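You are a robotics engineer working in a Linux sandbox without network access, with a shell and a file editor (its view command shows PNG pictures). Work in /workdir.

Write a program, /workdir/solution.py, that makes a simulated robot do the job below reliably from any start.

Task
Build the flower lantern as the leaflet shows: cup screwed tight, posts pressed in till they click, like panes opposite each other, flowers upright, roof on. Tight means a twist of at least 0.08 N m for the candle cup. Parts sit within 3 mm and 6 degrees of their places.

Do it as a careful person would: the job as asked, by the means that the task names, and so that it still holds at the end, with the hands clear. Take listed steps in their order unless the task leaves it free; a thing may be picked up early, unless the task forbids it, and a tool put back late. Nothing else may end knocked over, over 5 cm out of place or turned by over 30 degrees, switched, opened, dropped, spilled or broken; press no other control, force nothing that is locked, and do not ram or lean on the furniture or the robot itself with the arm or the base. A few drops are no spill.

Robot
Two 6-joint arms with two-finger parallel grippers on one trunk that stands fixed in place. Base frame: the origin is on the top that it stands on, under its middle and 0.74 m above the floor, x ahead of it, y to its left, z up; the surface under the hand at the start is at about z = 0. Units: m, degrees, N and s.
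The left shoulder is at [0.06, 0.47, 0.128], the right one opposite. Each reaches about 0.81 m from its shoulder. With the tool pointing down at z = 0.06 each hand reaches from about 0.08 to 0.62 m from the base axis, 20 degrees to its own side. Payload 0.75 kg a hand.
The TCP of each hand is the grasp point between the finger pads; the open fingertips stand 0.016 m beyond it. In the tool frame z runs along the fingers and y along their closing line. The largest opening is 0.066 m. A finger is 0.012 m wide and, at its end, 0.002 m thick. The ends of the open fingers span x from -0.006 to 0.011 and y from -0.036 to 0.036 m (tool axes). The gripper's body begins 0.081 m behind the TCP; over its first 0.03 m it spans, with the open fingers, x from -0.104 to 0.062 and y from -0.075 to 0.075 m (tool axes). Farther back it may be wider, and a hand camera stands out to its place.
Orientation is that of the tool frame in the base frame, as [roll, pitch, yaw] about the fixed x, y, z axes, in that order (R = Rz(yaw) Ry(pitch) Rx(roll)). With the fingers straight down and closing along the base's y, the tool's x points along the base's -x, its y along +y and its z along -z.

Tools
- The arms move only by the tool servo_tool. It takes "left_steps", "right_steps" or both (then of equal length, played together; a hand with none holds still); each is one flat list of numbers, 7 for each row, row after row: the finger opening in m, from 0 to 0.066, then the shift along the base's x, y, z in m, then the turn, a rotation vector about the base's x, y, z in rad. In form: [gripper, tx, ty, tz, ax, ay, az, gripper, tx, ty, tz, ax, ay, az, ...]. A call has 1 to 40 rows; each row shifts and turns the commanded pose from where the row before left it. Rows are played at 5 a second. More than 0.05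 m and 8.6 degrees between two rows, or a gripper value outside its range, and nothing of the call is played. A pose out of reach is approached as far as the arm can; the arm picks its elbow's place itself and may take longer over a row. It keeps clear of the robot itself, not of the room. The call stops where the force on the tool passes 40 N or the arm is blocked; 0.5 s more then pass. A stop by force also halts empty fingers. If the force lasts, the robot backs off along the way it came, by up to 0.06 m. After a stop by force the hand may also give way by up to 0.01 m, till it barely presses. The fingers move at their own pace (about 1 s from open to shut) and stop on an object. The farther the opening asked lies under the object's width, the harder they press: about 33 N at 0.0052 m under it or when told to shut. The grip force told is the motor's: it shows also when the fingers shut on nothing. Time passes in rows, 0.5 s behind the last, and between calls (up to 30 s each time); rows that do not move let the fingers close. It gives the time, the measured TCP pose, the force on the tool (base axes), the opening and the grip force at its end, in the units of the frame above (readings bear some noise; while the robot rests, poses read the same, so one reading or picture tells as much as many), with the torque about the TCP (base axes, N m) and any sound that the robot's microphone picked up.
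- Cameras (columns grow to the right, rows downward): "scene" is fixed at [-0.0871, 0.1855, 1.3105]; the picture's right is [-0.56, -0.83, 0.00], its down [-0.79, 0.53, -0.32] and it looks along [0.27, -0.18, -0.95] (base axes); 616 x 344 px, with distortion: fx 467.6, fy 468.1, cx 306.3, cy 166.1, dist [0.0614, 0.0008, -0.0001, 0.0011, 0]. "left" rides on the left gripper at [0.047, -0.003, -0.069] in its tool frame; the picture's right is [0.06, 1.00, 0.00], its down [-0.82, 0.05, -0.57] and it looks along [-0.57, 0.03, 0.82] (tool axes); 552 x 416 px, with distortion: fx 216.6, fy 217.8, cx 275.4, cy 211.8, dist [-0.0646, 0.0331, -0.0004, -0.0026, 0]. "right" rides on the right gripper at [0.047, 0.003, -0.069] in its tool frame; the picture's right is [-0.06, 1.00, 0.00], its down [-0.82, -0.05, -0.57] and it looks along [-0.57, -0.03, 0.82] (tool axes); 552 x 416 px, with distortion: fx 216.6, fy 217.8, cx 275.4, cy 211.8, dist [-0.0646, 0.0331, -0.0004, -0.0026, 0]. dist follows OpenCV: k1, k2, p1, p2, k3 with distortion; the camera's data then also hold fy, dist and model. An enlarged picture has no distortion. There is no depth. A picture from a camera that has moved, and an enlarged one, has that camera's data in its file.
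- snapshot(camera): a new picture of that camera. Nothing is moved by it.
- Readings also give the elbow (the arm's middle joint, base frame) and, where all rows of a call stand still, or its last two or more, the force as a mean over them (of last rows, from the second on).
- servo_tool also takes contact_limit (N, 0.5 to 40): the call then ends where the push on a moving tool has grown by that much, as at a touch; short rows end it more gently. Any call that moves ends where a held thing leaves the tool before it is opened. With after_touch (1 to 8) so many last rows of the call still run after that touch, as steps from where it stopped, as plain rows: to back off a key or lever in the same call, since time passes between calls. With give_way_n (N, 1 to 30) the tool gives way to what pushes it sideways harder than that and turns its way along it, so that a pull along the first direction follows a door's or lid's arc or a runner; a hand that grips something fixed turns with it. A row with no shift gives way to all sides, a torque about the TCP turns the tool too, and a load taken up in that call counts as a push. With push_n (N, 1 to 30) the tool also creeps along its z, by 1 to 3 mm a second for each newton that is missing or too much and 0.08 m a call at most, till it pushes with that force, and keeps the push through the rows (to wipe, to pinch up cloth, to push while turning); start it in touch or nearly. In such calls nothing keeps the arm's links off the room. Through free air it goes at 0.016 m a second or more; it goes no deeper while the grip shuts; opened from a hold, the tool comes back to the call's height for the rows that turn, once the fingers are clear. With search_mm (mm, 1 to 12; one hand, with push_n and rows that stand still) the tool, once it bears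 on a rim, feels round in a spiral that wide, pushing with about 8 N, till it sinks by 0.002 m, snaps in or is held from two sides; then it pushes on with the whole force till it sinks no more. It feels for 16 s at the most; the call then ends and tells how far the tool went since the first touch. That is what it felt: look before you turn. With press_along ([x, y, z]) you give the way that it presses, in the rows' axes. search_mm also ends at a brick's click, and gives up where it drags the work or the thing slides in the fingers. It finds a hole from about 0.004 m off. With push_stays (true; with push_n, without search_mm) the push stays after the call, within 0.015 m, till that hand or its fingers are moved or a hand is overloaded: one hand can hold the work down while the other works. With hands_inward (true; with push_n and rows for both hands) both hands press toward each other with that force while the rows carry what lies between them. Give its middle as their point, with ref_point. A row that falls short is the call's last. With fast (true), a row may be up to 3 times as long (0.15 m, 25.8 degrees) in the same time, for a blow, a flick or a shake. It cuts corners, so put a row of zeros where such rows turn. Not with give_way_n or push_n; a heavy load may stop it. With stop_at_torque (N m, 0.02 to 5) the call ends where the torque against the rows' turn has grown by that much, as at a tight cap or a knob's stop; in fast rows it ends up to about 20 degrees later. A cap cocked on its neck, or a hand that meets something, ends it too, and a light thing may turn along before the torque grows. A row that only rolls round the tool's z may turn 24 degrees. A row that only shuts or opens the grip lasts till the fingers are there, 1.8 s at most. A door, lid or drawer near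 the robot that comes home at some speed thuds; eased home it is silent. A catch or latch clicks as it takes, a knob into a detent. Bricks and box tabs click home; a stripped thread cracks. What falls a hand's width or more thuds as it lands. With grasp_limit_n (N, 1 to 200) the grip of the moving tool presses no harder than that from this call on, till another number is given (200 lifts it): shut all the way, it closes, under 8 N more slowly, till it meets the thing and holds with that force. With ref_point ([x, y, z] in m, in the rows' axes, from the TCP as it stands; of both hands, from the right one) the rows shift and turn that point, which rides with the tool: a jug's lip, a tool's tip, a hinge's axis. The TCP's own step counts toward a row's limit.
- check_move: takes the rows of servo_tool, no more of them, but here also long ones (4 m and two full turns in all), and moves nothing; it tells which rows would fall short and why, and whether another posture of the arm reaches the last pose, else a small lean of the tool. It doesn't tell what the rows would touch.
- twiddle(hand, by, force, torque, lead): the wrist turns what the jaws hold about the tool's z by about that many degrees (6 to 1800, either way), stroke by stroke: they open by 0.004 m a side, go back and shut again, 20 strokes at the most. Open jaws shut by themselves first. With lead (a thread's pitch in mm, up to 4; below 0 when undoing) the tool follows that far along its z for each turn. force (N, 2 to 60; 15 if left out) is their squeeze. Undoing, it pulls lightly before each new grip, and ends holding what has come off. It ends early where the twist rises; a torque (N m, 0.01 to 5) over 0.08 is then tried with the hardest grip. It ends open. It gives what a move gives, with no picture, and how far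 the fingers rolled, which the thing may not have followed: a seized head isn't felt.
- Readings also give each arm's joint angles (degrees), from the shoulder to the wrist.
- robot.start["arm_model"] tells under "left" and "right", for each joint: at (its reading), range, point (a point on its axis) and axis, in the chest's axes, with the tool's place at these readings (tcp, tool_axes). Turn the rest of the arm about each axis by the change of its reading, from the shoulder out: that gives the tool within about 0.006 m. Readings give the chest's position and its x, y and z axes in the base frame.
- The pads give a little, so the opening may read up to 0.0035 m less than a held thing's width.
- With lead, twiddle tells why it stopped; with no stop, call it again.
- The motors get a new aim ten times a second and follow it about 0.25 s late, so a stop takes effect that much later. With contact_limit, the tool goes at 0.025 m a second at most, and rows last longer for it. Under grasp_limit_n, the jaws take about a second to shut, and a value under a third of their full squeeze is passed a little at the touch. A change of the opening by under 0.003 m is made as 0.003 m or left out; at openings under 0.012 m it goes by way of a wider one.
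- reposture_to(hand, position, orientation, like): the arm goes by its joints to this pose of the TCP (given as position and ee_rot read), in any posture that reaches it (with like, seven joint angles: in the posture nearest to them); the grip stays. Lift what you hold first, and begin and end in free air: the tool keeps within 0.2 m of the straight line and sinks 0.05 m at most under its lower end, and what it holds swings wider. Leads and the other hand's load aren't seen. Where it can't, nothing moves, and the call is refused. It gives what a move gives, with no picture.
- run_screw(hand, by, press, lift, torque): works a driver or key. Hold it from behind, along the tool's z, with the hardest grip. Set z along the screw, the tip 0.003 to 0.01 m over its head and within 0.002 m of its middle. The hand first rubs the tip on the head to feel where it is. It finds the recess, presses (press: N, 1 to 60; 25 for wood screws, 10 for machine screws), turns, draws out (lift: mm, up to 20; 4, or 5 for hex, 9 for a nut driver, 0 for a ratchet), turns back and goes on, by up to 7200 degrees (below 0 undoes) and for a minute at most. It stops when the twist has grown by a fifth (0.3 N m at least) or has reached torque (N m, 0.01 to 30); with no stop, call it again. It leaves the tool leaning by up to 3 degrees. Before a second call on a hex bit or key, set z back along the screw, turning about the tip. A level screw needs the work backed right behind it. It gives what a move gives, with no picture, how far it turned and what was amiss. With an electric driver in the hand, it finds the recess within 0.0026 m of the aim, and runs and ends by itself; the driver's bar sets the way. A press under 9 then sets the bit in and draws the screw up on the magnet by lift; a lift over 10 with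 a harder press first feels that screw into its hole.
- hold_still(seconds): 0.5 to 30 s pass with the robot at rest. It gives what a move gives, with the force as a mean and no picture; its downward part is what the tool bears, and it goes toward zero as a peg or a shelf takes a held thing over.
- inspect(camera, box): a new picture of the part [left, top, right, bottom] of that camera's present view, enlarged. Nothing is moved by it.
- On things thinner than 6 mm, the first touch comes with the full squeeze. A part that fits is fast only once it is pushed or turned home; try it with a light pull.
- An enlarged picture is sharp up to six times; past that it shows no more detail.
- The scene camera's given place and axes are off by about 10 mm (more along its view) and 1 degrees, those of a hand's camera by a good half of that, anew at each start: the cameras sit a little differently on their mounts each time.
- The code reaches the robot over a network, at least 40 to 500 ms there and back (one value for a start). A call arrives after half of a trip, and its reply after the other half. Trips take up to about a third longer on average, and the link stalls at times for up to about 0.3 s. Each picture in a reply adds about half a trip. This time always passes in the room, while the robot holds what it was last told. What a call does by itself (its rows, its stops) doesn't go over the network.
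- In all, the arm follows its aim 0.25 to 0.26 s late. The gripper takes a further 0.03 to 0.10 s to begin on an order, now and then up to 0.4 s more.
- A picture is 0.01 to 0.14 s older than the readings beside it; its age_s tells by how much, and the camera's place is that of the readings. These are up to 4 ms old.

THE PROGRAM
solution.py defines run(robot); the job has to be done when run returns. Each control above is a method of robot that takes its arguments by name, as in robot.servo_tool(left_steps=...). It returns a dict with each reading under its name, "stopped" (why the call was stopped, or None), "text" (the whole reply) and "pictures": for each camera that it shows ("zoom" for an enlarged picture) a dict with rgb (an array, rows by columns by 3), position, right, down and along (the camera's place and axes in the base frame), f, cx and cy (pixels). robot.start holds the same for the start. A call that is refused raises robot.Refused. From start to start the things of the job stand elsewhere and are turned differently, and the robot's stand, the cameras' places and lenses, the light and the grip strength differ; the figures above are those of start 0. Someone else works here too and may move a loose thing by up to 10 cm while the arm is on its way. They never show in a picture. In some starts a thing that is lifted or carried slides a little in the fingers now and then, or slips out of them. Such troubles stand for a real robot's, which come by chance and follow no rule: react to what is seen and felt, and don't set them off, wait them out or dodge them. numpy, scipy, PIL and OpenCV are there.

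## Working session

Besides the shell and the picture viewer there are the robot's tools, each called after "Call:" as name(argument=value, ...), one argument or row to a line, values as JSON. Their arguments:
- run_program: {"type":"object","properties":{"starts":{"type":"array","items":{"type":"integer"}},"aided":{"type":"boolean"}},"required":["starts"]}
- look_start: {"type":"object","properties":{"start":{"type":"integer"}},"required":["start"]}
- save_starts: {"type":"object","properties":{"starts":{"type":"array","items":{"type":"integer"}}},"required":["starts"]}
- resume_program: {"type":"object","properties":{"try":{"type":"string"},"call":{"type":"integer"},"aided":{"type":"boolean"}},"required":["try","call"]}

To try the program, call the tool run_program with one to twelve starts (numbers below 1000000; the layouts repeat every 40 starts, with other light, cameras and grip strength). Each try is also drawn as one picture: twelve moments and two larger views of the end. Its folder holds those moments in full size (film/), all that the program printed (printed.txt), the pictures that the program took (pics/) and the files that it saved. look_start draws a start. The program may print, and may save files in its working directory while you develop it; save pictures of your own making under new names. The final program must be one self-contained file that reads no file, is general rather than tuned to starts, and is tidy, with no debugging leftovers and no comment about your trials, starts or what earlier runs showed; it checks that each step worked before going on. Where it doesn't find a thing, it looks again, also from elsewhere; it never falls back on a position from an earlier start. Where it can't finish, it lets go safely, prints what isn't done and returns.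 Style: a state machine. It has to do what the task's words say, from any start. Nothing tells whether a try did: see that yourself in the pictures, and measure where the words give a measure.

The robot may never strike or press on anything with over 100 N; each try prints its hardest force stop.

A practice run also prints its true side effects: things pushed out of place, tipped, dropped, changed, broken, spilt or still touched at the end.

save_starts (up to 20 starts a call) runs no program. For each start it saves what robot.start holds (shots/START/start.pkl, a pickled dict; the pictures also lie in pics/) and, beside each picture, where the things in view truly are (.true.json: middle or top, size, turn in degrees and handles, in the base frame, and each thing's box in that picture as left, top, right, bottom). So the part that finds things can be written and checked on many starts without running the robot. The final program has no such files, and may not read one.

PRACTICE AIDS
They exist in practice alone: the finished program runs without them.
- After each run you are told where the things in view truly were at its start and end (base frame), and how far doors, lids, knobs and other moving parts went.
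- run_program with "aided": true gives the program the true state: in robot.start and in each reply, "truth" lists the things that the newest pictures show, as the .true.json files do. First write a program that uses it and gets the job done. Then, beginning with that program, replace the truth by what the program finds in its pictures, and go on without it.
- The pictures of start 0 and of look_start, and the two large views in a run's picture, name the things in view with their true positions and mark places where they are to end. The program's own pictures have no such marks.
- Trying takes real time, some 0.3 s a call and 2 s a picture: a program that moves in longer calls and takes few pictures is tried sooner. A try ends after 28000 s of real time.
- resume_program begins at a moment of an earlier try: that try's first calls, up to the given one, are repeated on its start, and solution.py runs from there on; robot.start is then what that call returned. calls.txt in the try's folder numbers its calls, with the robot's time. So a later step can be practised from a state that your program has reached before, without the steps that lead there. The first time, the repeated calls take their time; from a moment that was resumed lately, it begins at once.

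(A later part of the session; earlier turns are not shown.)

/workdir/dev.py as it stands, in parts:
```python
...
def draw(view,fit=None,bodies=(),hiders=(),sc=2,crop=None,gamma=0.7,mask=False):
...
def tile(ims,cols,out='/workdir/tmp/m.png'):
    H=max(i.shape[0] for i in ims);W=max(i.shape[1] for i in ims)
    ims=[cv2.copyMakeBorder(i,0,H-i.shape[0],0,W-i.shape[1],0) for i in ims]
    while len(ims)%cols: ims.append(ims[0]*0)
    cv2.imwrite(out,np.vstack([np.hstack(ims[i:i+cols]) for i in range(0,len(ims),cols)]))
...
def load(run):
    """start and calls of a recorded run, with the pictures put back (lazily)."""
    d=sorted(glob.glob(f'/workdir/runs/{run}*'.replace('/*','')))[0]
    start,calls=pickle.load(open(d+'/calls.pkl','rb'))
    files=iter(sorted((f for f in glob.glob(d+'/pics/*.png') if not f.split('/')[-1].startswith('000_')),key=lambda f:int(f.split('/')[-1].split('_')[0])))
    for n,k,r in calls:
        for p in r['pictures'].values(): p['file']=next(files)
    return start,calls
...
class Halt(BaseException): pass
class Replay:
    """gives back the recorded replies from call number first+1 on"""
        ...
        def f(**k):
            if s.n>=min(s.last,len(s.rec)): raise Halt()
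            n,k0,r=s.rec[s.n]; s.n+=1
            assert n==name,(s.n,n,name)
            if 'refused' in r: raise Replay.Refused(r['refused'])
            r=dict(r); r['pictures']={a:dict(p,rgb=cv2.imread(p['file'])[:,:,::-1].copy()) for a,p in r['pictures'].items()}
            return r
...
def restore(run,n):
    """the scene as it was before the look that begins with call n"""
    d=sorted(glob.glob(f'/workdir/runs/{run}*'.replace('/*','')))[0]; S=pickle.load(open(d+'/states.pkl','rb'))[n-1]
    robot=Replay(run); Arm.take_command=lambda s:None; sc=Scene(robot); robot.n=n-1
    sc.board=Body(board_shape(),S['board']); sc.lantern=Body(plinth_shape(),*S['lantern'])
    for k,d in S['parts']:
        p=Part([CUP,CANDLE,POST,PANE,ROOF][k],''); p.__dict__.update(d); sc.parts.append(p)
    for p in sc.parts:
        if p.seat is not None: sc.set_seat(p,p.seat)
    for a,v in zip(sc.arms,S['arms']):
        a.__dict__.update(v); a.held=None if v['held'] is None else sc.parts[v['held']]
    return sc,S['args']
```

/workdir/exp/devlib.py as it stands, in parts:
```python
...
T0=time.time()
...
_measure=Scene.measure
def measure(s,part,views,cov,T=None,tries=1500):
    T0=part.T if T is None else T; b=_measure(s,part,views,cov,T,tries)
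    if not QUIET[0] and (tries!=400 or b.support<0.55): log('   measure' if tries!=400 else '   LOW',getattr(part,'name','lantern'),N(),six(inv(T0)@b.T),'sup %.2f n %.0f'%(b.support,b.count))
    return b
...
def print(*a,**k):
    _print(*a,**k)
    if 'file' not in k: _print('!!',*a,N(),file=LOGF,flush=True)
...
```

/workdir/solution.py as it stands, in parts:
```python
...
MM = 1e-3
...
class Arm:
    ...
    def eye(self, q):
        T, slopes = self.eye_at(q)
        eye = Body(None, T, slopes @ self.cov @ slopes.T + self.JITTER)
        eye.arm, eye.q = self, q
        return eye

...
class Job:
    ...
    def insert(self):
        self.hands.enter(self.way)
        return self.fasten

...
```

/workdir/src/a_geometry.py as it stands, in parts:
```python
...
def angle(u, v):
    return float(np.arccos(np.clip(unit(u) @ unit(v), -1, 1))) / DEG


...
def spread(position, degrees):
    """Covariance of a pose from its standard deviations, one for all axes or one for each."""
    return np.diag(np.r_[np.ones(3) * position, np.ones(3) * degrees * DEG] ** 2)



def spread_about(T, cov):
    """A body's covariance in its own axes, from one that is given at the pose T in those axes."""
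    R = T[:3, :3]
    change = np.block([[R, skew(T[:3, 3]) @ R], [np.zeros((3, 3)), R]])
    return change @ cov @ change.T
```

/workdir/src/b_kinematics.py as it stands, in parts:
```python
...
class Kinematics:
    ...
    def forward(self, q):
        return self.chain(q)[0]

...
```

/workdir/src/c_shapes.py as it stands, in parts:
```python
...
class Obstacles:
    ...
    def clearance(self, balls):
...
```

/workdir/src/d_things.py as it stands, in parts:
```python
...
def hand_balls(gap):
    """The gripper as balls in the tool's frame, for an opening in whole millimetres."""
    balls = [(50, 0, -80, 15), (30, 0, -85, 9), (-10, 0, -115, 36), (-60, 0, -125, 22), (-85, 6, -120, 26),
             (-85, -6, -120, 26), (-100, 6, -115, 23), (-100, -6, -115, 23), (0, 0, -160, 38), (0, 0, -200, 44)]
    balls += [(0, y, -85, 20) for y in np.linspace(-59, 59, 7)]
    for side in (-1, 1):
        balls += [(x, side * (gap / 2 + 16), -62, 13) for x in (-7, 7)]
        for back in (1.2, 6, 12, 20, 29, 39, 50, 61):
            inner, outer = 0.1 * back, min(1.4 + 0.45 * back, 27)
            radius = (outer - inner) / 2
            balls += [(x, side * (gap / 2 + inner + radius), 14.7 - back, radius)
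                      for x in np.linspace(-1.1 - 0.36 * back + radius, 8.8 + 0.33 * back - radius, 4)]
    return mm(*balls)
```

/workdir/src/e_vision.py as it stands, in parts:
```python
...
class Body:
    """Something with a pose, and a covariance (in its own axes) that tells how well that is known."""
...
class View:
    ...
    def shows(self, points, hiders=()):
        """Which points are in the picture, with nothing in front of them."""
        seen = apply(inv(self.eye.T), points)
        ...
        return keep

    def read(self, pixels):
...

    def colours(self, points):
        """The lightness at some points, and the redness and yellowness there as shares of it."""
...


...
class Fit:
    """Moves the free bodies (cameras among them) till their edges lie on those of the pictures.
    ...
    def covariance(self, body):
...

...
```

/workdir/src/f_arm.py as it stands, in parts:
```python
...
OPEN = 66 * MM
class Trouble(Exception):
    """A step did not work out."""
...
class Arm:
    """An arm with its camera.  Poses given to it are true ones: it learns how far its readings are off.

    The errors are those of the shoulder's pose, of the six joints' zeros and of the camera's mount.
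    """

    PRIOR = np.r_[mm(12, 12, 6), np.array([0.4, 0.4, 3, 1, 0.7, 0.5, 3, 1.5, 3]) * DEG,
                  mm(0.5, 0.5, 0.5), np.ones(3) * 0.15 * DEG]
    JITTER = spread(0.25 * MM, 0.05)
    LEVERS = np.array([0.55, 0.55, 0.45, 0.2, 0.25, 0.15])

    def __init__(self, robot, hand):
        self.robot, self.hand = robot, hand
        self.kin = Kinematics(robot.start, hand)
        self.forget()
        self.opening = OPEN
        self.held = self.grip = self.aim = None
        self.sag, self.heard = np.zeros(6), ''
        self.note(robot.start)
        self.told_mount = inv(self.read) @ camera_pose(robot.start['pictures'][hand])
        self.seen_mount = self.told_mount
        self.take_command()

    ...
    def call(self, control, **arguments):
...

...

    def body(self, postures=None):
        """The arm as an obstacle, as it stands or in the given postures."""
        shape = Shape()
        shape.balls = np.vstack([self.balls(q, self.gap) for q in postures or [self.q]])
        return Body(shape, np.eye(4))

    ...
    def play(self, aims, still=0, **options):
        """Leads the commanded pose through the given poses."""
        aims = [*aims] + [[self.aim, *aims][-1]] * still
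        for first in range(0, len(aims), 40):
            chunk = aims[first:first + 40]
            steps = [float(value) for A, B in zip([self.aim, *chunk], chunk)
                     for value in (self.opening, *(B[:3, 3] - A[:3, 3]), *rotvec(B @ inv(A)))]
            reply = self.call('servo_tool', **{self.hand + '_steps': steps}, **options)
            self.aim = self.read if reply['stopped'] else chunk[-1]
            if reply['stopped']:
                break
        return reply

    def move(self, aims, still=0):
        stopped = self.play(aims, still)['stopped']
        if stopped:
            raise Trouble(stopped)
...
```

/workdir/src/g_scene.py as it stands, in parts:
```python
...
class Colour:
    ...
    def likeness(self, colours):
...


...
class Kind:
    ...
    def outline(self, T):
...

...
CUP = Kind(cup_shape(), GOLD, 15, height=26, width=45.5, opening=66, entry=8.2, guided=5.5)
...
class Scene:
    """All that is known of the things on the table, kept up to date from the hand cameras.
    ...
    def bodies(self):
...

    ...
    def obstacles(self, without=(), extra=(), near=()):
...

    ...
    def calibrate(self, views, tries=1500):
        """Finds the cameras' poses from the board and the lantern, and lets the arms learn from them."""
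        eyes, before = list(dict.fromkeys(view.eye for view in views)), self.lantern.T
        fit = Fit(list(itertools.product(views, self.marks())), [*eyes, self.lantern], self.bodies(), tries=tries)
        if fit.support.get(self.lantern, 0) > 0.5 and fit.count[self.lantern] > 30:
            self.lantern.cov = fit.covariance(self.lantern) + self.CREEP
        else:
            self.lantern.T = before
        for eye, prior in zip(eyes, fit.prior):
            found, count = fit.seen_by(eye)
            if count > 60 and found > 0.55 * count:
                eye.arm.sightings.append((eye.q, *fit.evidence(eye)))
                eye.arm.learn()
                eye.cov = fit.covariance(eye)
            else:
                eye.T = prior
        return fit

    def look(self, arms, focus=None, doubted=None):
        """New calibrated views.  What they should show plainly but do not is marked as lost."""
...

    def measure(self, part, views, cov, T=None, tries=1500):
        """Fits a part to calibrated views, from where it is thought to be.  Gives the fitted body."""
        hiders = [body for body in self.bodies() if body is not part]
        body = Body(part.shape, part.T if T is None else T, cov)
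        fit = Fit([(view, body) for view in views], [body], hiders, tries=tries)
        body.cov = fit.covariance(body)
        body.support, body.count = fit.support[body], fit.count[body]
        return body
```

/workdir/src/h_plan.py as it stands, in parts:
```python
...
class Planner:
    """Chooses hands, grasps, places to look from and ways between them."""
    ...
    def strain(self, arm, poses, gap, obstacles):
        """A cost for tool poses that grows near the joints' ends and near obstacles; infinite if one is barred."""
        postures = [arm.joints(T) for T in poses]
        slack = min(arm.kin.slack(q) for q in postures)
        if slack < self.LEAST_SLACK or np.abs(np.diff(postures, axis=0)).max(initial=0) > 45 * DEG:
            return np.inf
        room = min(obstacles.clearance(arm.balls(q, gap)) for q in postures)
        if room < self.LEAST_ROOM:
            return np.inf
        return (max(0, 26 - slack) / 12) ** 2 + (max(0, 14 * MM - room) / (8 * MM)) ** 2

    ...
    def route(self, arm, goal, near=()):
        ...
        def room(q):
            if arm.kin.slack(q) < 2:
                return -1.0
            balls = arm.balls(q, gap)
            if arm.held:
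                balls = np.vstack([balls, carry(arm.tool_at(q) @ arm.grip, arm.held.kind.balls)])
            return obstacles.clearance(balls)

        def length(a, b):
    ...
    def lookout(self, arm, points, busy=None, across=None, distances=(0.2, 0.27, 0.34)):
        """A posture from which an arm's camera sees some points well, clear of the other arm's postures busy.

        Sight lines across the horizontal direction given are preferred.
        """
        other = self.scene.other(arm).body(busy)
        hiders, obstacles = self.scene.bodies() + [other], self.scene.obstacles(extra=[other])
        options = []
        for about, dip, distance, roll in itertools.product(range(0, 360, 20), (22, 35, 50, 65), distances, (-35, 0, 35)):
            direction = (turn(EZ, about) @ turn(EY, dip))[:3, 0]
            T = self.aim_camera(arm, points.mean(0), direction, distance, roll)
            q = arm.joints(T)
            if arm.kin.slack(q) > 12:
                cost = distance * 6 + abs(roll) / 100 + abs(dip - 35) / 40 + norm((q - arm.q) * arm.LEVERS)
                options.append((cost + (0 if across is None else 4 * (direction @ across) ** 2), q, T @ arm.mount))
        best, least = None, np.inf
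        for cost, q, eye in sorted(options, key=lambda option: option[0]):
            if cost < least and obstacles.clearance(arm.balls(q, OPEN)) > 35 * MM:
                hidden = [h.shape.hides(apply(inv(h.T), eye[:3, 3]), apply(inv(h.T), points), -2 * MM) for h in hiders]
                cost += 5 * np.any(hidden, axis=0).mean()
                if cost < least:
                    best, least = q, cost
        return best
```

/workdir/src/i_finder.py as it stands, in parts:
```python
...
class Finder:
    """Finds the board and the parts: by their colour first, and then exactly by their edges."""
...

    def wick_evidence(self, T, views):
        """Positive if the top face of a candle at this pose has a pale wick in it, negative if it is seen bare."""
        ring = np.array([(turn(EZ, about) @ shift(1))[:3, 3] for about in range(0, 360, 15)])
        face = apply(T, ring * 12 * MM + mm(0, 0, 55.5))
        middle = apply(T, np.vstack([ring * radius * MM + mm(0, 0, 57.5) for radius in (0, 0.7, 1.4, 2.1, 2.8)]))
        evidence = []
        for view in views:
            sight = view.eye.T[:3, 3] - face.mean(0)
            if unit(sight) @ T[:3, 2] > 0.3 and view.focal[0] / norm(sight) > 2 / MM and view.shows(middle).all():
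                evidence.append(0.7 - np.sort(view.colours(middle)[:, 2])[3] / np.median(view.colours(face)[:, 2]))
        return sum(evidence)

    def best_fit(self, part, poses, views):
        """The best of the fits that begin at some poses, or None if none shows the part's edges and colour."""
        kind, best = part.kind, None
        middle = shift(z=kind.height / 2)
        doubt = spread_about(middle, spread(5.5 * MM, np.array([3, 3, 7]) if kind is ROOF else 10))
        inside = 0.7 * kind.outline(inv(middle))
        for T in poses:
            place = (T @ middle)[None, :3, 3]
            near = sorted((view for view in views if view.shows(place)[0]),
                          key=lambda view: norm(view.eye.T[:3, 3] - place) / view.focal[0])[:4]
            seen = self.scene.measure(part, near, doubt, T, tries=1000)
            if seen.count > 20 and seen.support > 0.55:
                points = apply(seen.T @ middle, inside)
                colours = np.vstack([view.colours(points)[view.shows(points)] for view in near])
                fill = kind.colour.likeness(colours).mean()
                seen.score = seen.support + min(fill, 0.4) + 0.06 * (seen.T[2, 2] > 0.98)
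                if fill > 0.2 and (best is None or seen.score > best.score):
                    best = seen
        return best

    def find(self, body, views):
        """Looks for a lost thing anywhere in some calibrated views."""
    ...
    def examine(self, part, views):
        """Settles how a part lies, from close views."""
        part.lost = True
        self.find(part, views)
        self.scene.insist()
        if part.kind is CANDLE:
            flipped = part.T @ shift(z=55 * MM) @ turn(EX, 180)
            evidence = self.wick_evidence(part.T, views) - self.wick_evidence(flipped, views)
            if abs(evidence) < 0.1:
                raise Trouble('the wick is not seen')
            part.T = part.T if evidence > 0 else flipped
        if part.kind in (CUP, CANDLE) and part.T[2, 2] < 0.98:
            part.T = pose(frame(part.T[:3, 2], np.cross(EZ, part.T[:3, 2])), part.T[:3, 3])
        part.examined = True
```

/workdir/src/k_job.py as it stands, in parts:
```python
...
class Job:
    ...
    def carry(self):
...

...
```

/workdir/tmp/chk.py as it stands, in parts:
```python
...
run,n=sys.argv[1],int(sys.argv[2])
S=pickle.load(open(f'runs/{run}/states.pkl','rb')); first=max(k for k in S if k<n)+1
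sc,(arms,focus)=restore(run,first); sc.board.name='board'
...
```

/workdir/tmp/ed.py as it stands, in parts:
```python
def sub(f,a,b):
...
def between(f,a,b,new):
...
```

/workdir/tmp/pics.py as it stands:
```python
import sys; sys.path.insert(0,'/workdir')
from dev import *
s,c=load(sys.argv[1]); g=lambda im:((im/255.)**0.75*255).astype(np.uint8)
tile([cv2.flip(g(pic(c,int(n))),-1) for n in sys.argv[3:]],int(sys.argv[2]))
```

View /workdir/tmp/m.png

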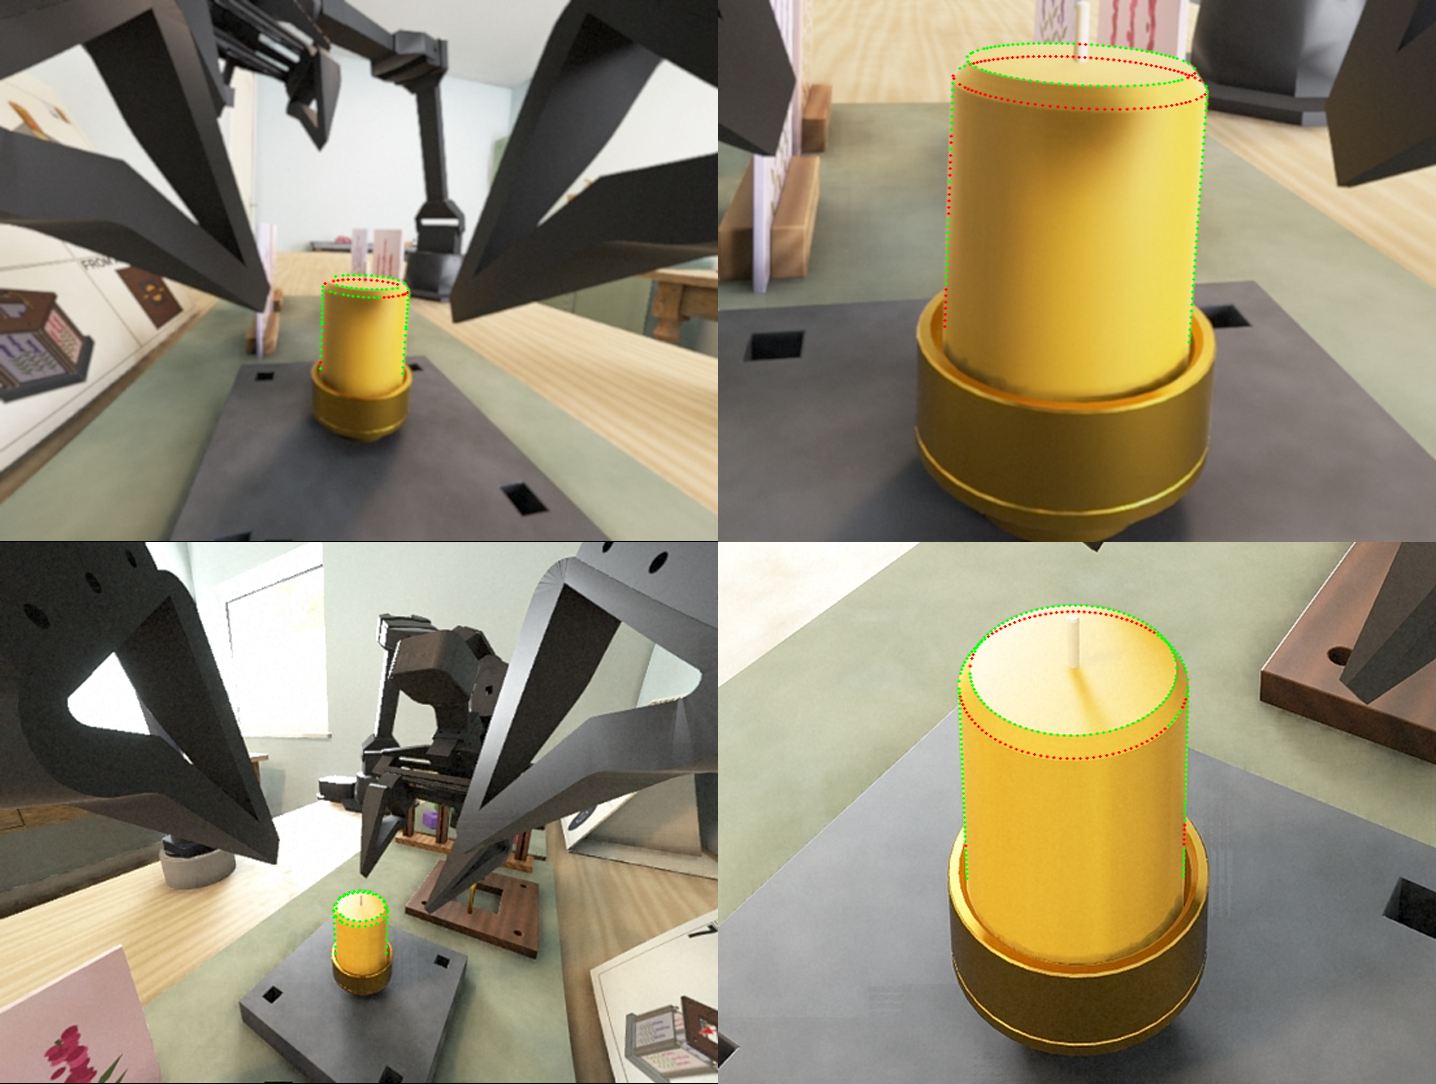

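```bash
cd /workdir && cat > tmp/wick.py <<'E'
import sys,os; sys.path.insert(0,'/workdir')
import dev
os.makedirs('/tmp/rep'+sys.argv[1],exist_ok=True); os.chdir('/tmp/rep'+sys.argv[1])
for run in sys.argv[1:]:
    g={}; exec(compile(open(f'/workdir/runs/{run}/solution.py').read(),'s','exec'),g)
    np=g['np']; F=g['Finder']; f=F.wick_evidence; MM=1e-3
    def w(s,T,views):
        turn,shift,apply,mm,unit,norm,EZ=[g[k] for k in'turn shift apply mm unit norm EZ'.split()]
        ring = np.array([(turn(EZ, about) @ shift(1))[:3, 3] for about in range(0, 360, 15)])
        face = apply(T, ring * 12 * MM + mm(0, 0, 55.5))
        middle = apply(T, np.vstack([ring * radius * MM + mm(0, 0, 57.5) for radius in (0, 0.7, 1.4, 2.1, 2.8)]))
        o=[]
        for view in views:
            sight = view.eye.T[:3, 3] - face.mean(0)
            if unit(sight) @ T[:3, 2] > 0.3 and view.focal[0] / norm(sight) > 2 / MM and view.shows(middle).all():
                c=view.colours(face); o.append('L%.0f Y%.2f(%.2f) w%.2f r%.2f px%.1f'%(np.median(c[:,0]),np.median(c[:,2]),c[:,2].min(),np.sort(view.colours(middle)[:, 2])[3],np.sort(view.colours(middle)[:, 2])[3]/np.median(c[:,2]),view.focal[0]/norm(sight)*MM))
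        if o: print(run[9:],g['N'](),' | '.join(o),flush=True)
        return f(s,T,views)
    F.wick_evidence=w
    S=g['Scene']; ss=S.set_seat
    def set_seat(s,p,seat):
        if p.name=='candle': raise dev.Halt()
        return ss(s,p,seat)
    S.set_seat=set_seat; g['_print']=lambda *a,**k:None; g['Rec'].save=lambda s:None
    try: g['run'](dev.Replay(run))
    except dev.Halt: pass
    except AssertionError as e: print(run,'diverged',e)
E
export OMP_NUM_THREADS=1; (python tmp/wick.py 020_start{0,2,4,6,9,14} > tmp/w1.txt 2>&1 &  python tmp/wick.py 020_start{16,21,22,28,38} > tmp/w2.txt 2>&1; wait); cat tmp/w1.txt tmp/w2.txt; grep -n "def colours" -A14 src/e_vision.py
```

```text
0 #204 L198 Y0.56(0.10) w0.05 r0.09 px3.4
0 #260 L181 Y0.64(0.61) w0.09 r0.14 px3.9
2 #250 L101 Y0.66(0.42) w0.31 r0.47 px3.2
2 #289 L191 Y0.64(0.10) w0.10 r0.16 px6.0 | L175 Y0.62(0.53) w0.22 r0.35 px4.8
4 #201 L156 Y0.70(0.68) w0.06 r0.08 px3.7
4 #275 L198 Y0.55(0.52) w0.10 r0.17 px2.1 | L191 Y0.62(0.60) w0.01 r0.01 px8.3 | L177 Y0.52(0.41) w0.20 r0.40 px5.2
6 #250 L172 Y0.52(0.43) w0.02 r0.03 px3.2
6 #331 L162 Y0.63(0.61) w0.06 r0.09 px7.5 | L131 Y0.64(0.01) w-0.01 r-0.02 px4.6
9 #245 L108 Y0.72(0.70) w0.71 r0.99 px3.5
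9 #330 L154 Y0.65(0.64) w0.06 r0.10 px8.1 | L168 Y0.66(0.65) w-0.00 r-0.00 px5.1
14 #196 L196 Y0.49(0.27) w0.32 r0.66 px3.3 | L162 Y0.64(0.19) w0.22 r0.35 px3.3
14 #236 L168 Y0.66(0.64) w0.02 r0.03 px2.3 | L155 Y0.67(0.64) w0.00 r0.00 px7.6 | L147 Y0.70(0.25) w0.22 r0.32 px3.1
16 #217 L199 Y0.60(0.28) w0.05 r0.09 px3.5
16 #261 L149 Y0.68(0.66) w0.11 r0.16 px3.8
21 #380 L193 Y0.48(0.30) w0.29 r0.61 px3.2 | L211 Y0.32(0.24) w0.22 r0.67 px3.7
21 #421 L148 Y0.63(0.62) w0.09 r0.14 px2.0 | L140 Y0.64(0.63) w0.03 r0.04 px7.5 | L157 Y0.64(0.15) w0.13 r0.20 px3.9
22 #222 L188 Y0.61(0.59) w0.05 r0.08 px3.9
22 #275 L228 Y0.22(0.08) w0.18 r0.83 px4.4
22 #289 L180 Y0.58(0.23) w0.24 r0.41 px3.4 | L186 Y0.61(0.15) w0.03 r0.04 px3.2
22 #306 L159 Y0.67(0.64) w0.14 r0.22 px7.5
28 #253 L206 Y0.52(0.03) w0.02 r0.05 px3.7
28 #342 L153 Y0.61(0.59) w0.03 r0.05 px8.5 | L171 Y0.63(0.04) w0.02 r0.03 px4.7
38 #194 L205 Y0.52(0.22) w0.24 r0.46 px3.3 | L200 Y0.50(0.33) w0.31 r0.63 px3.3
38 #233 L181 Y0.67(0.66) w0.13 r0.20 px2.0 | L166 Y0.68(0.67) w0.05 r0.08 px7.3 | L158 Y0.67(0.61) w0.12 r0.18 px3.9
67:    def colours(self, points):
68-        """The lightness at some points, and the redness and yellowness there as shares of it."""
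69-        u, v = np.clip(np.round(self.project(points)), 0, (self.width - 1, self.height - 1)).astype(int).T
70-        colour = self.colour[v, u]
71-        return np.column_stack([colour[:, 0], colour[:, 1:] / (colour[:, :1] + 10)])
72-
73-
74-class Match:
75-    """A body's edge points in one view, each with the picture's edges that could belong to it."""
76-
77-    PEAKS = 5
78-
79-    def __init__(self, view, body, hiders, gap=4.0):
80-        self.view, self.body = view, body
81-        to_camera = inv(view.eye.T) @ body.T
```

```bash
cd /workdir && sed -n 16,26p runs/020_start28/log.txt | cut -c1-200; python tmp/pics.py 020_start28 2 66 71; grep -h "found cup\|found candle" runs/020_start*/log.txt | awk '{print $2,$(NF-4),$(NF-2),$NF}' | tr '\n' ';'
```

```text
   calib #88 l 0.2/0.1 446/459 pl 0.84 [0.1, -0.1, -0.1]
   calib #93 l 0.5/0.1 423/479 pl 0.00 [0.1, -0.1, -0.1]
   found cup #93 [266.18  76.77  10.58] tilt 1 sup 0.70/812 score 1.16
== fetch #93 cup left rest cost 0.8 tilt 0 short 0
   calib #97 l 0.3/0.1 326/336 pl 0.98 [-0.1, -0.3, -0.2]
   measure cup #97 [0.8, -0.3, 0.0, -0.9, -1.6, -0.0] sup 0.64 n 424
   picked #100 gap 44.2 grip 29.8
> carry #102 t 243.9
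   hover #104 True  (0)
   calib #110 l 0.1/0.0 100/103 r 0.7/0.2 254/275 pl 0.92 [0.1, -0.4, 0.0]
   measure cup #110 [0.0, 0.6, 0.4, 1.4, -0.0, 0.0] sup 0.76 n 660
candle 90 0.94/135 1.34;cup 5 0.85/74 1.31;cup 4 0.86/770 1.32;candle 90 0.82/563 1.22;candle 85 0.99/88 1.28;cup 2 0.86/138 1.32;cup 1 0.79/837 1.15;candle 1 0.87/142 1.33;cup 5 0.79/102 1.25;cup 0 0.83/794 1.29;candle 1 0.71/578 1.06;candle 89 0.99/134 1.39;cup 5 0.86/96 1.32;cup 3 0.79/723 1.25;candle 89 0.79/632 1.19;candle 93 0.97/81 1.37;cup 7 0.80/152 1.26;cup 4 0.74/843 1.17;candle 89 0.83/622 1.23;candle 1 0.89/165 1.35;cup 24 0.91/86 1.31;cup 27 0.84/707 1.24;cup 11 0.84/103 1.30;cup    found cup #165 None cup None;cup 2 0.89/49 1.35;cup 0 0.74/807 1.20;candle 1 0.87/630 1.23;candle 89 0.95/102 1.35;cup 6 0.81/161 1.27;cup 0 0.77/828 1.22;candle 89 0.73/606 1.13;candle 0 0.79/450 1.25;candle 87 0.90/131 1.30;cup 12 0.84/180 1.24;cup    found cup #71 None cup None;cup 26 0.86/148 1.26;cup 1 0.70/812 1.16;candle 92 0.73/566 1.13;candle 1 0.91/135 1.37;cup 3 0.89/100 1.35;cup 0 0.82/783 1.24;candle 0 0.70/582 1.08;candle 89 0.99/89 1.32;cup 12 0.79/191 1.19;cup 0 0.70/869 1.16;candle 89 0.85/602 1.24;candle 93 1.00/127 1.40;cup 7 0.91/135 1.37;cup 4 0.75/832 1.21;candle 90 0.75/589 1.15;candle 90 0.97/96 1.37;cup 15 0.74/160 1.14;cup 0 0.73/854 1.18;candle 91 0.79/566 1.19;
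```

View /workdir/tmp/m.png

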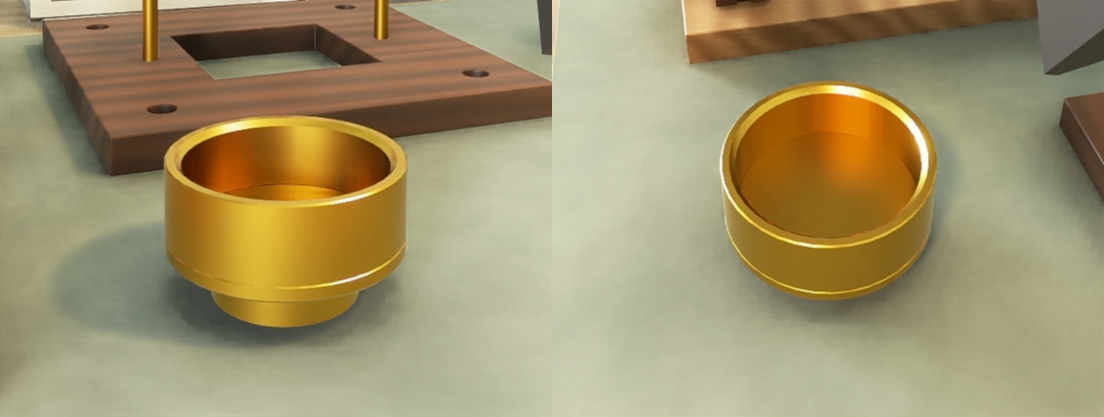

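```bash
cd /workdir && sed -n 74,260p src/e_vision.py
```

```text
class Match:
    """A body's edge points in one view, each with the picture's edges that could belong to it."""

    PEAKS = 5

    def __init__(self, view, body, hiders, gap=4.0):
        self.view, self.body = view, body
        to_camera = inv(view.eye.T) @ body.T
        eye = inv(to_camera)[:3, 3]
        points, tangents, inward, tint, weight = body.shape.samples(eye, view.focal[0], gap)
        keep = view.shows(apply(body.T, points), (body, *hiders))
        self.points, self.tint, self.weight = points[keep], tint[keep], weight[keep]
        seen = apply(to_camera, self.points)
        self.at = view.pixels(seen)
        along = unit(view.pixels(seen + 1e-5 * tangents[keep] @ to_camera[:3, :3].T) - self.at)
        self.normal = along[:, ::-1] * (1, -1)
        side = view.pixels(seen + 1e-5 * inward[keep] @ to_camera[:3, :3].T) - self.at
        self.normal *= np.where((self.normal * side).sum(1) < 0, -1, 1)[:, None]
        self.offsets = self.strength = None

    def linear(self):
        """How far each point has moved across its edge, and how that changes with the body's and the eye's pose."""
        to_camera = inv(self.view.eye.T) @ self.body.T
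        seen = apply(to_camera, self.points)
        at = self.view.pixels(seen)
        slope = np.column_stack([((self.view.pixels(seen + 1e-6 * e) - at) * self.normal).sum(1) * 1e6
                                 for e in np.eye(3)])
        own = slope @ to_camera[:3, :3]
        return (((at - self.at) * self.normal).sum(1), np.hstack([own, np.cross(self.points, own)]),
                -np.hstack([slope, np.cross(seen, slope)]))

    def search(self, reach):
        """Finds the strongest changes of colour within reach pixels across each edge point."""
        n, far = len(self.at), int(np.ceil(reach.max())) + 2
        steps = np.arange(-far, far + 1.0)
        line = self.at[:, None] + steps[None, :, None] * self.normal[:, None]
        along = self.normal[:, None, ::-1] * (1.2, -1.2)
        profile = (self.view.read(line) + self.view.read(line + along) + self.view.read(line - along)) / 3
        change = np.gradient(profile, axis=1) / (0.35 + profile[..., :1] / 200)
        size = np.linalg.norm(change, axis=2) + 1e-6
        agree = (change * self.tint[:, None]).sum(2) / size
        usable = self.view.clear(line.reshape(-1, 2), 1).reshape(n, -1) & (np.abs(steps) <= reach[:, None])
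        left, middle, right = size[:, :-2], size[:, 1:-1], size[:, 2:]
        peak = (middle > left) & (middle >= right) & usable[:, 1:-1]
        fraction = 0.5 * (left - right) / np.minimum(left - 2 * middle + right, -1e-6)
        favour = np.where(self.tint.any(1)[:, None], np.clip(0.6 + 1.2 * agree[:, 1:-1], 0.1, 1), 0.8)
        strength = peak * favour * middle ** 2 / (middle ** 2 + 25) * (0.6 + 0.4 * middle / (middle + 20))
        best = np.argsort(-strength, axis=1)[:, :self.PEAKS]
        self.strength = np.take_along_axis(strength, best, 1)
        self.offsets = np.take_along_axis(steps[1:-1] + np.clip(fraction, -0.5, 0.5), best, 1)


class Fit:
    """Moves the free bodies (cameras among them) till their edges lie on those of the pictures.

    pairs lists (view, body).  Afterwards support[body] is the share of a body's edge points that found an edge.
    """

    NOISE = 1.0      # pixels, for one edge point
    STRAY = 0.08     # strength of "no edge here"

    def __init__(self, pairs, free, hiders=(), rounds=2, tries=1200):
        self.pairs, self.free, self.hiders = pairs, list(free), hiders
        self.prior = [body.T.copy() for body in self.free]
        size = 6 * len(self.free)
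        self.cov = np.zeros((size, size))
        for k, body in enumerate(self.free):
            self.cov[6 * k:6 * k + 6, 6 * k:6 * k + 6] = body.cov + 1e-12 * np.eye(6)
        self.stiffness = np.linalg.inv(self.cov)
        self.information = np.zeros((size, size))
        self.support, self.count, self.matches = {}, {}, []
        for k in range(rounds + 1):
            if not self._match(wide=k == 0):
                break
            if k == 0:
                self._move(self._explore(tries))
            else:
                for width in (1.5, 0.7) if k == 1 else (0.7,):
                    self._linearise()
                    self._move(self._settle(np.zeros(size), [width] * 3))
        self._report()

    def _match(self, wide):
        matches = [Match(view, body, self.hiders, 6.0 if wide else 4.0) for view, body in self.pairs]
        self.matches = [m for m in matches if len(m.at)]
        if not self.matches:
            return False
        self._linearise()
        doubt = np.sqrt(((self.slopes @ self.cov) * self.slopes).sum(1))
        self.doubt = float(np.median(doubt))
        reach = np.clip(3 * doubt + 3, 4, 70) if wide else np.clip(3 * doubt + 3, 4, 6)
        for match, part in zip(self.matches, np.split(reach, np.cumsum([len(m.at) for m in self.matches])[:-1])):
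            match.search(part)
        self.offsets = np.vstack([m.offsets for m in self.matches])
        self.strength = np.vstack([m.strength for m in self.matches])
        self.weight = np.concatenate([m.weight for m in self.matches])
        return True

    def _linearise(self):
        gone, rows = [], []
        for match in self.matches:
            distance, by_body, by_eye = match.linear()
            row = np.zeros((len(distance), 6 * len(self.free)))
            for k, body in enumerate(self.free):
                row[:, 6 * k:6 * k + 6] += (body is match.body) * by_body + (body is match.view.eye) * by_eye
            gone.append(distance)
            rows.append(row)
        self.gone, self.slopes = np.concatenate(gone), np.vstack(rows)
        self.drift = np.concatenate([as_six(inv(T) @ body.T) for T, body in zip(self.prior, self.free)])

    def _likeness(self, step, width):
        miss = self.offsets - (self.gone + self.slopes @ step)[:, None]
        return self.strength * np.exp(-0.5 * (miss / width) ** 2), miss

    def _score(self, step, width):
        like = self._likeness(step, width)[0].max(1)
        off = self.drift + step
        return self.weight @ np.log1p(like / self.STRAY) / 4 - 0.5 * off @ self.stiffness @ off

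    def _settle(self, step, widths):
        for width in widths:
            like, miss = self._likeness(step, width)
            total = like.sum(1)
            weight = self.weight * total / (total + self.STRAY) / max(self.NOISE, width) ** 2
            pull = (like * miss).sum(1) / (total + 1e-12)
            self.information = self.slopes.T @ (self.slopes * weight[:, None])
            step = step + np.linalg.solve(self.information + self.stiffness,
                                          self.slopes.T @ (weight * pull) - self.stiffness @ (self.drift + step))
        return step

    def _explore(self, tries):
        """Tries many poses drawn from the prior, settles the best of them and keeps the winner."""
        size = len(self.drift)
        first = float(np.clip(self.doubt / 3, 1.2, 6.0))
        grid = np.arange(-80.0, 81.0)
        table = (self.strength[..., None] * np.exp(-0.5 * ((self.offsets[..., None] - grid) / first) ** 2)).max(1)
        table = (np.log1p(table / self.STRAY) * self.weight[:, None]).astype(np.float32)
        draws = np.random.default_rng(0).normal(size=(tries, size)) * 1.2
        steps = draws @ np.linalg.cholesky(self.cov).T
        index = np.clip(np.round(steps @ self.slopes.T + 80), 0, 160).astype(int)
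        scores = table[np.arange(len(table)), index].sum(1) / 4 - 0.25 * (draws ** 2).sum(1)
        widths = np.repeat(np.geomspace(first, 1.0, 4), 2)
        seeds = [np.zeros(size), *steps[np.argsort(-scores)[:8]]]
        return max((self._settle(seed, widths) for seed in seeds), key=lambda step: self._score(step, 1.0))

    def _move(self, step):
        for k, body in enumerate(self.free):
            body.T = body.T @ nudge(step[6 * k:6 * k + 6])

    def _report(self):
        self.posterior = np.linalg.inv(self.information + self.stiffness)
        for _, body in self.pairs:
            self.support[body], self.count[body] = 0.0, 0.0
        if self.matches:
            self._linearise()
            like = self._likeness(np.zeros(len(self.drift)), 1.0)[0].max(1)
            found = np.split(like > 0.2, np.cumsum([len(m.at) for m in self.matches])[:-1])
            for match, hits in zip(self.matches, found):
                match.found = hits
                self.support[match.body] += match.weight @ hits
                self.count[match.body] += match.weight.sum()
        for body in self.support:
            self.support[body] /= max(self.count[body], 1.0)

    def covariance(self, body):
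        k = 6 * self.free.index(body)
        return self.posterior[k:k + 6, k:k + 6]

    def seen_by(self, eye):
        """The weight of the edge points that a camera found, and of those that it should have."""
        own = [match for match in self.matches if match.view.eye is eye]
        return sum(match.weight @ match.found for match in own), sum(match.weight.sum() for match in own)

    def evidence(self, body):
        """The pose and covariance that the pictures alone give a body, with its prior taken out."""
        stiffness = np.linalg.inv(body.cov)
        cov = np.linalg.inv(np.linalg.inv(self.covariance(body)) - stiffness + np.linalg.inv(spread(5 * MM, 1.5)))
        step = as_six(inv(self.prior[self.free.index(body)]) @ body.T)
        return body.T @ nudge(cov @ stiffness @ step), 2 * cov
```

```bash
cd /workdir && cat > tmp/t2.py <<'E'
import sys; sys.path.insert(0,'/workdir')
from dev import *
run='020_start28'
S=pickle.load(open(f'runs/{run}/states.pkl','rb')); ks=sorted(k for k in S if 60<k<71); print(ks)
views=[]
for k in ks:
    sc,(arms,focus)=restore(run,k+1); sc.board.name='board'; part=sc.parts[-1]
    views+=sc.look([sc.arms[i] for i in arms],focus,doubted=part)
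F=Finder(sc,Planner(sc))
m=Scene.measure
def mm_(s,part,views,cov,T=None,tries=1500):
    b=m(s,part,views,cov,T,tries); 
    pts=apply(b.T@shift(z=0.013),0.7*CUP.outline(shift(z=-0.013)))
    col=np.vstack([np.zeros((0,3))]+[v.colours(pts)[v.shows(pts)] for v in views])
    print((T[:3,3]*1e3).round(),round(angle(T[:3,2],EZ)),len(views),'->',(b.T[:3,3]*1e3).round(),round(angle(b.T[:3,2],EZ)),round(b.support,2),round(b.count),CUP.colour.likeness(col).mean().round(2)) if b.support>0.3 else 0; return b
Scene.measure=mm_
part.lost=True; F.find(part,views); print(part.lost)
b=Body(part.shape,shift(0.2662,0.0768,0.0106),spread(1*MM,1)); fit=Fit([(v,b) for v in views],[b],[]); print(fit.support[b])
tile([cv2.flip(draw(v,fit,sc=1.3),-1) for v in views[1::2]],2)
E
OMP_NUM_THREADS=1 python tmp/t2.py
```

```text
[63, 68]
[267.  73.  11.] 12 4 -> [267.  77.  11.] 0 0.37 821 0.6
[258.  69.  16.] 35 4 -> [256.  81.  13.] 38 0.33 628 0.58
[260.  63.  16.] 35 4 -> [259.  69.  21.] 20 0.33 810 0.46
[266.  61.  16.] 35 4 -> [268.  68.  16.] 15 0.34 850 0.45
[271.  63.  16.] 35 4 -> [270.  77.   7.] 7 0.31 802 0.63
[273.  69.  16.] 35 4 -> [275.  79.  11.] 28 0.31 794 0.57
[271.  74.  16.] 35 4 -> [274.  84.  15.] 39 0.31 784 0.54
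[260.  74.  16.] 35 4 -> [258.  84.  14.] 44 0.36 628 0.56
[256.  60.  30.] 80 4 -> [256.  58.  31.] 89 0.3 552 0.57
[256.  78.  30.] 80 4 -> [255.  89.  25.] 81 0.31 668 0.56
[171.  51.   0.] 0 2 -> [168.  55.  -4.] 5 0.3 106 0.43
[163.  51.   5.] 35 2 -> [170.  53.   4.] 41 0.43 136 0.34
[171.  44.   5.] 35 2 -> [175.  33.  -7.] 43 0.35 107 0.32
[176.  56.   5.] 35 2 -> [165.  57.  -2.] 15 0.35 91 0.41
[171.  58.   5.] 35 2 -> [162.  55.   6.] 38 0.47 144 0.41
[165.  56.   5.] 35 2 -> [168.  49.   7.] 43 0.42 142 0.26
[158.  51.  20.] 80 2 -> [145.  55.  17.] 92 0.43 98 0.48
[265.  69.  11.] 0 4 -> [267.  77.  11.] 1 0.49 816 0.6
[258.  69.  16.] 35 4 -> [256.  81.  13.] 38 0.33 627 0.58
[260.  63.  16.] 35 4 -> [259.  70.  20.] 20 0.33 822 0.48
[265.  61.  16.] 35 4 -> [267.  68.  16.] 15 0.33 853 0.46
[271.  63.  16.] 35 4 -> [270.  77.   7.] 8 0.31 806 0.63
[271.  74.  16.] 35 4 -> [273.  86.  12.] 37 0.33 740 0.54
[265.  76.  16.] 35 4 -> [263.  78.  18.] 32 0.31 776 0.54
[260.  74.  16.] 35 4 -> [256.  84.  14.] 49 0.39 632 0.6
True
0.7272178636089318
```

View /workdir/tmp/m.png

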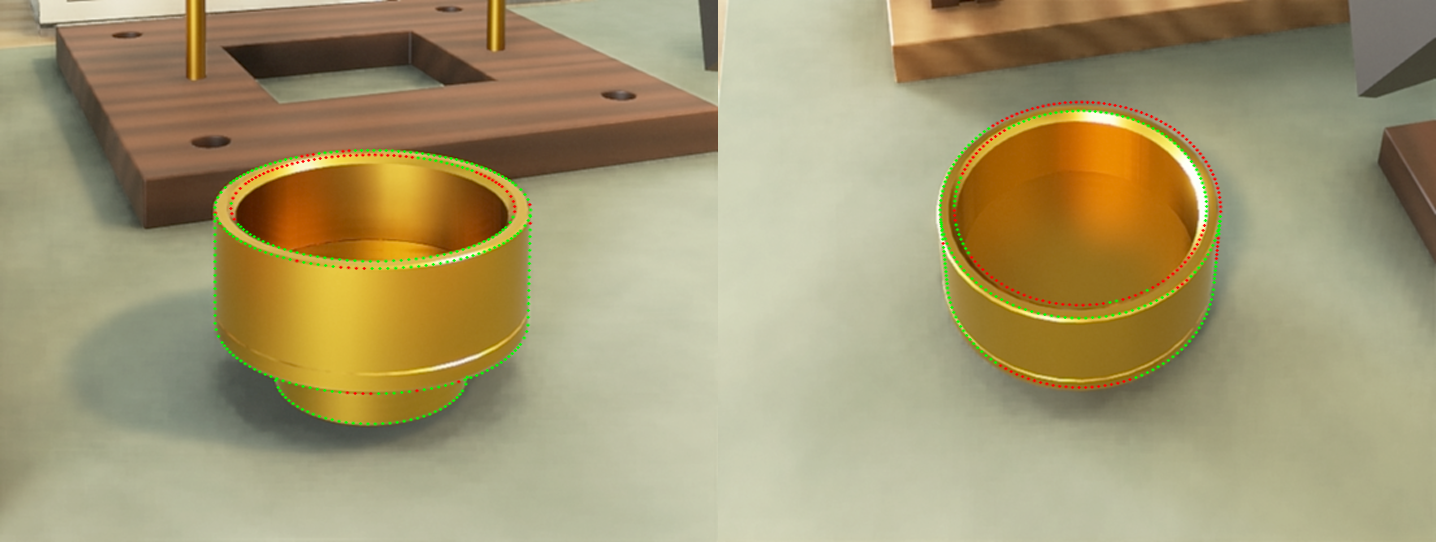

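```bash
cd /workdir && cat tmp/ed.py && cat > tmp/p1.py <<'E'
import sys; sys.path.insert(0,'/workdir/tmp')
from ed import *
# guard
sub('src/f_arm.py',"""        self.sag, self.heard = np.zeros(6), ''
""","""        self.sag, self.heard, self.barred = np.zeros(6), '', []
""")
sub('src/f_arm.py',"""    def body(self, postures=None):
""","""    def leeway(self, q):
        \"\"\"How far a posture is from those at which the robot holds the hand back from the arm's own foot.\"\"\"
        balls = carry(self.kin.forward(q), self.GUARDED)
        beyond = np.c_[np.linalg.norm(balls[:, :2] - self.kin.shoulder[:2], axis=1), balls[:, 2]] - mm(98, 76)
        guarded = np.linalg.norm(np.maximum(beyond, 0), axis=1) - balls[:, 3]
        return min([*guarded, *(norm((q - barred) * self.LEVERS) - 20 * MM for barred in self.barred)])

    def body(self, postures=None):
""")
sub('src/f_arm.py',"""    LEVERS = np.array([0.55, 0.55, 0.45, 0.2, 0.25, 0.15])
""","""    LEVERS = np.array([0.55, 0.55, 0.45, 0.2, 0.25, 0.15])
    GUARDED = mm((0, 34, -66, 61), (0, -34, -66, 61), (0, 33, 1, 33), (0, -33, 1, 33))
""")
sub('src/f_arm.py',"""            reply = self.call('servo_tool', **{self.hand + '_steps': steps}, **options)
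            self.aim = self.read if reply['stopped'] else chunk[-1]
            if reply['stopped']:
                break
""","""            reply = self.call('servo_tool', **{self.hand + '_steps': steps}, **options)
            self.aim = self.read if reply['stopped'] else chunk[-1]
            if reply['stopped']:
                break
            if 'out of reach' in reply['text']:
                self.aim = self.kin.forward(self.q + self.sag)
                self.barred.append(self.q)
                raise Trouble(f'the {self.hand} arm is held back')
""")
sub('src/h_plan.py',"room = min(obstacles.clearance(arm.balls(q, gap)) for q in postures)",
 "room = min(min(obstacles.clearance(arm.balls(q, gap)), arm.leeway(q)) for q in postures)")
sub('src/h_plan.py',"            return obstacles.clearance(balls)\n","            return min(obstacles.clearance(balls), arm.leeway(q))\n")
sub('src/h_plan.py',"if cost < least and obstacles.clearance(arm.balls(q, OPEN)) > 35 * MM:","if cost < least and min(obstacles.clearance(arm.balls(q, OPEN)), arm.leeway(q)) > 35 * MM:")
sub('src/d_things.py',"balls += [(0, y, -85, 20) for y in np.linspace(-59, 59, 7)]","balls += [(0, y, z, 20) for y in np.linspace(-59, 59, 7) for z in (-85, -97)]")
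# wick
between('src/i_finder.py',"    def wick_evidence(self, T, views):","    def best_fit(",'''    def wick_evidence(self, T, views):
        """Positive if the top face of a candle at this pose has a pale wick in it, negative if it is seen bare."""
        ring = np.array([turn(EZ, about)[:3, 0] for about in range(0, 360, 15)])
        face = apply(T, ring * 6 * MM + mm(0, 0, 55.5))
        middle = apply(T, np.vstack([ring * radius * MM + mm(0, 0, 57.5) for radius in (0, 0.7, 1.4, 2.1, 2.8)]))
        evidence = 0.0
        for view in views:
            sight = view.eye.T[:3, 3] - face.mean(0)
            if unit(sight) @ T[:3, 2] > 0.3 and view.focal[0] / norm(sight) > 2 / MM and view.shows(middle).all():
                wax, palest = np.percentile(view.colours(face)[:, 2], 35), np.sort(view.colours(middle)[:, 2])[3]
                evidence += (0.82 * wax - palest) * (wax > 0.25)
        return evidence

''')
sub('src/i_finder.py',"if abs(evidence) < 0.1:","if abs(evidence) < 0.05:")
# loose eyes
sub('src/g_scene.py',"eye.cov = fit.covariance(eye)","eye.cov = fit.covariance(eye) + spread(0.4 * MM, 0.05)")
between('src/g_scene.py',"    def measure(self","        return body\n",'''    def measure(self, part, views, cov, T=None, tries=1500, lenient=False):
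        """Fits a part to calibrated views, from where it is thought to be.  Gives the fitted body.

        A lenient fit allows for the cameras' poses being slightly off.
        """
        hiders = [body for body in self.bodies() if body is not part]
        body = Body(part.shape, part.T if T is None else T, cov)
        eyes = list(dict.fromkeys(view.eye for view in views)) if lenient else []
        fit = Fit([(view, body) for view in views], [body, *eyes], hiders, tries=tries)
        for eye, prior in zip(eyes, fit.prior[1:]):
            eye.T = prior
        body.cov = fit.covariance(body)
        body.support, body.count = fit.support[body], fit.count[body]
''')
sub('src/i_finder.py',"""            if seen.count > 20 and seen.support > 0.55:
""","""            if seen.support > 0.35:
                seen = self.scene.measure(part, near, spread_about(middle, spread(1 * MM, 2)), seen.T, lenient=True)
            if seen.count > 20 and seen.support > 0.55:
""")
sub('exp/devlib.py',"def measure(s,part,views,cov,T=None,tries=1500):\n    T0=part.T if T is None else T; b=_measure(s,part,views,cov,T,tries)","def measure(s,part,views,cov,T=None,tries=1500,**k):\n    T0=part.T if T is None else T; b=_measure(s,part,views,cov,T,tries,**k)")
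E
python tmp/p1.py; tail -22 src/g_scene.py; sed -i 's/def mm_(s,part,views,cov,T=None,tries=1500):/def mm_(s,part,views,cov,T=None,tries=1500,**k):/; s/b=m(s,part,views,cov,T,tries); /b=m(s,part,views,cov,T,tries,**k)/; s/if b.support>0.3 else/if k else/' tmp/t2.py; sed -i "s/        a.__dict__.update(v); a.held/        a.__dict__.update(v); a.held/" dev.py; OMP_NUM_THREADS=1 python tmp/t2.py
```

```text
def sub(f,a,b):
    f='/workdir/src/'+f+'.py' if '/' not in f else f
    s=open(f).read(); assert s.count(a)==1,(f,a,s.count(a)); open(f,'w').write(s.replace(a,b))
def between(f,a,b,new):
    f='/workdir/src/'+f+'.py'; s=open(f).read(); i=s.index(a); j=s.index(b,i); open(f,'w').write(s[:i]+new+s[j:])
    def missing(self):
        return [body for body in (self.board, self.lantern, *self.parts) if body.lost]

    def insist(self):
        """Nothing goes on while something may be anywhere."""
        for body in self.missing():
            raise Trouble(f'the {body.name} is not where it was')

    def is_missing(self, body, views):
        wide = list({view.eye: view for view in reversed(views)}.values())
        if sum(len(Match(view, body, self.bodies()).at) for view in wide) < 60:
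            return False
        return self.measure(body, wide, body.cov + spread(1 * MM, 1), tries=400).support < 0.35

    def measure(self, part, views, cov, T=None, tries=1500):
        """Fits a part to calibrated views, from where it is thought to be.  Gives the fitted body."""
        hiders = [body for body in self.bodies() if body is not part]
        body = Body(part.shape, part.T if T is None else T, cov)
        fit = Fit([(view, body) for view in views], [body], hiders, tries=tries)
        body.cov = fit.covariance(body)
        body.support, body.count = fit.support[body], fit.count[body]
        return body
[63, 68]
True
0.7272178636089318Traceback (most recent call last):
  File "/workdir/tmp/p1.py", line 40, in <module>
    between('src/i_finder.py',"    def wick_evidence(self, T, views):","    def best_fit(",'''    def wick_evidence(self, T, views):
    ~~~~~~~^^^^^^^^^^^^^^^^^^^^^^^^^^^^^^^^^^^^^^^^^^^^^^^^^^^^^^^^^^^^^^^^^^^^^^^^^^^^^^^^^^^^^^^^^^^^^^^^^^^^^^^^^^^^^^^^^^^^^^^^^
            """Positive if the top face of a candle at this pose has a pale wick in it, negative if it is seen bare."""
            ^^^^^^^^^^^^^^^^^^^^^^^^^^^^^^^^^^^^^^^^^^^^^^^^^^^^^^^^^^^^^^^^^^^^^^^^^^^^^^^^^^^^^^^^^^^^^^^^^^^^^^^^^^^
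    ...<10 lines>...
    
    
    ''')
    ^^^^
  File "/workdir/tmp/ed.py", line 5, in between
    f='/workdir/src/'+f+'.py'; s=open(f).read(); i=s.index(a); j=s.index(b,i); open(f,'w').write(s[:i]+new+s[j:])
                                 ~~~~^^^
FileNotFoundError: [Errno 2] No such file or directory: '/workdir/src/src/i_finder.py.py'
```

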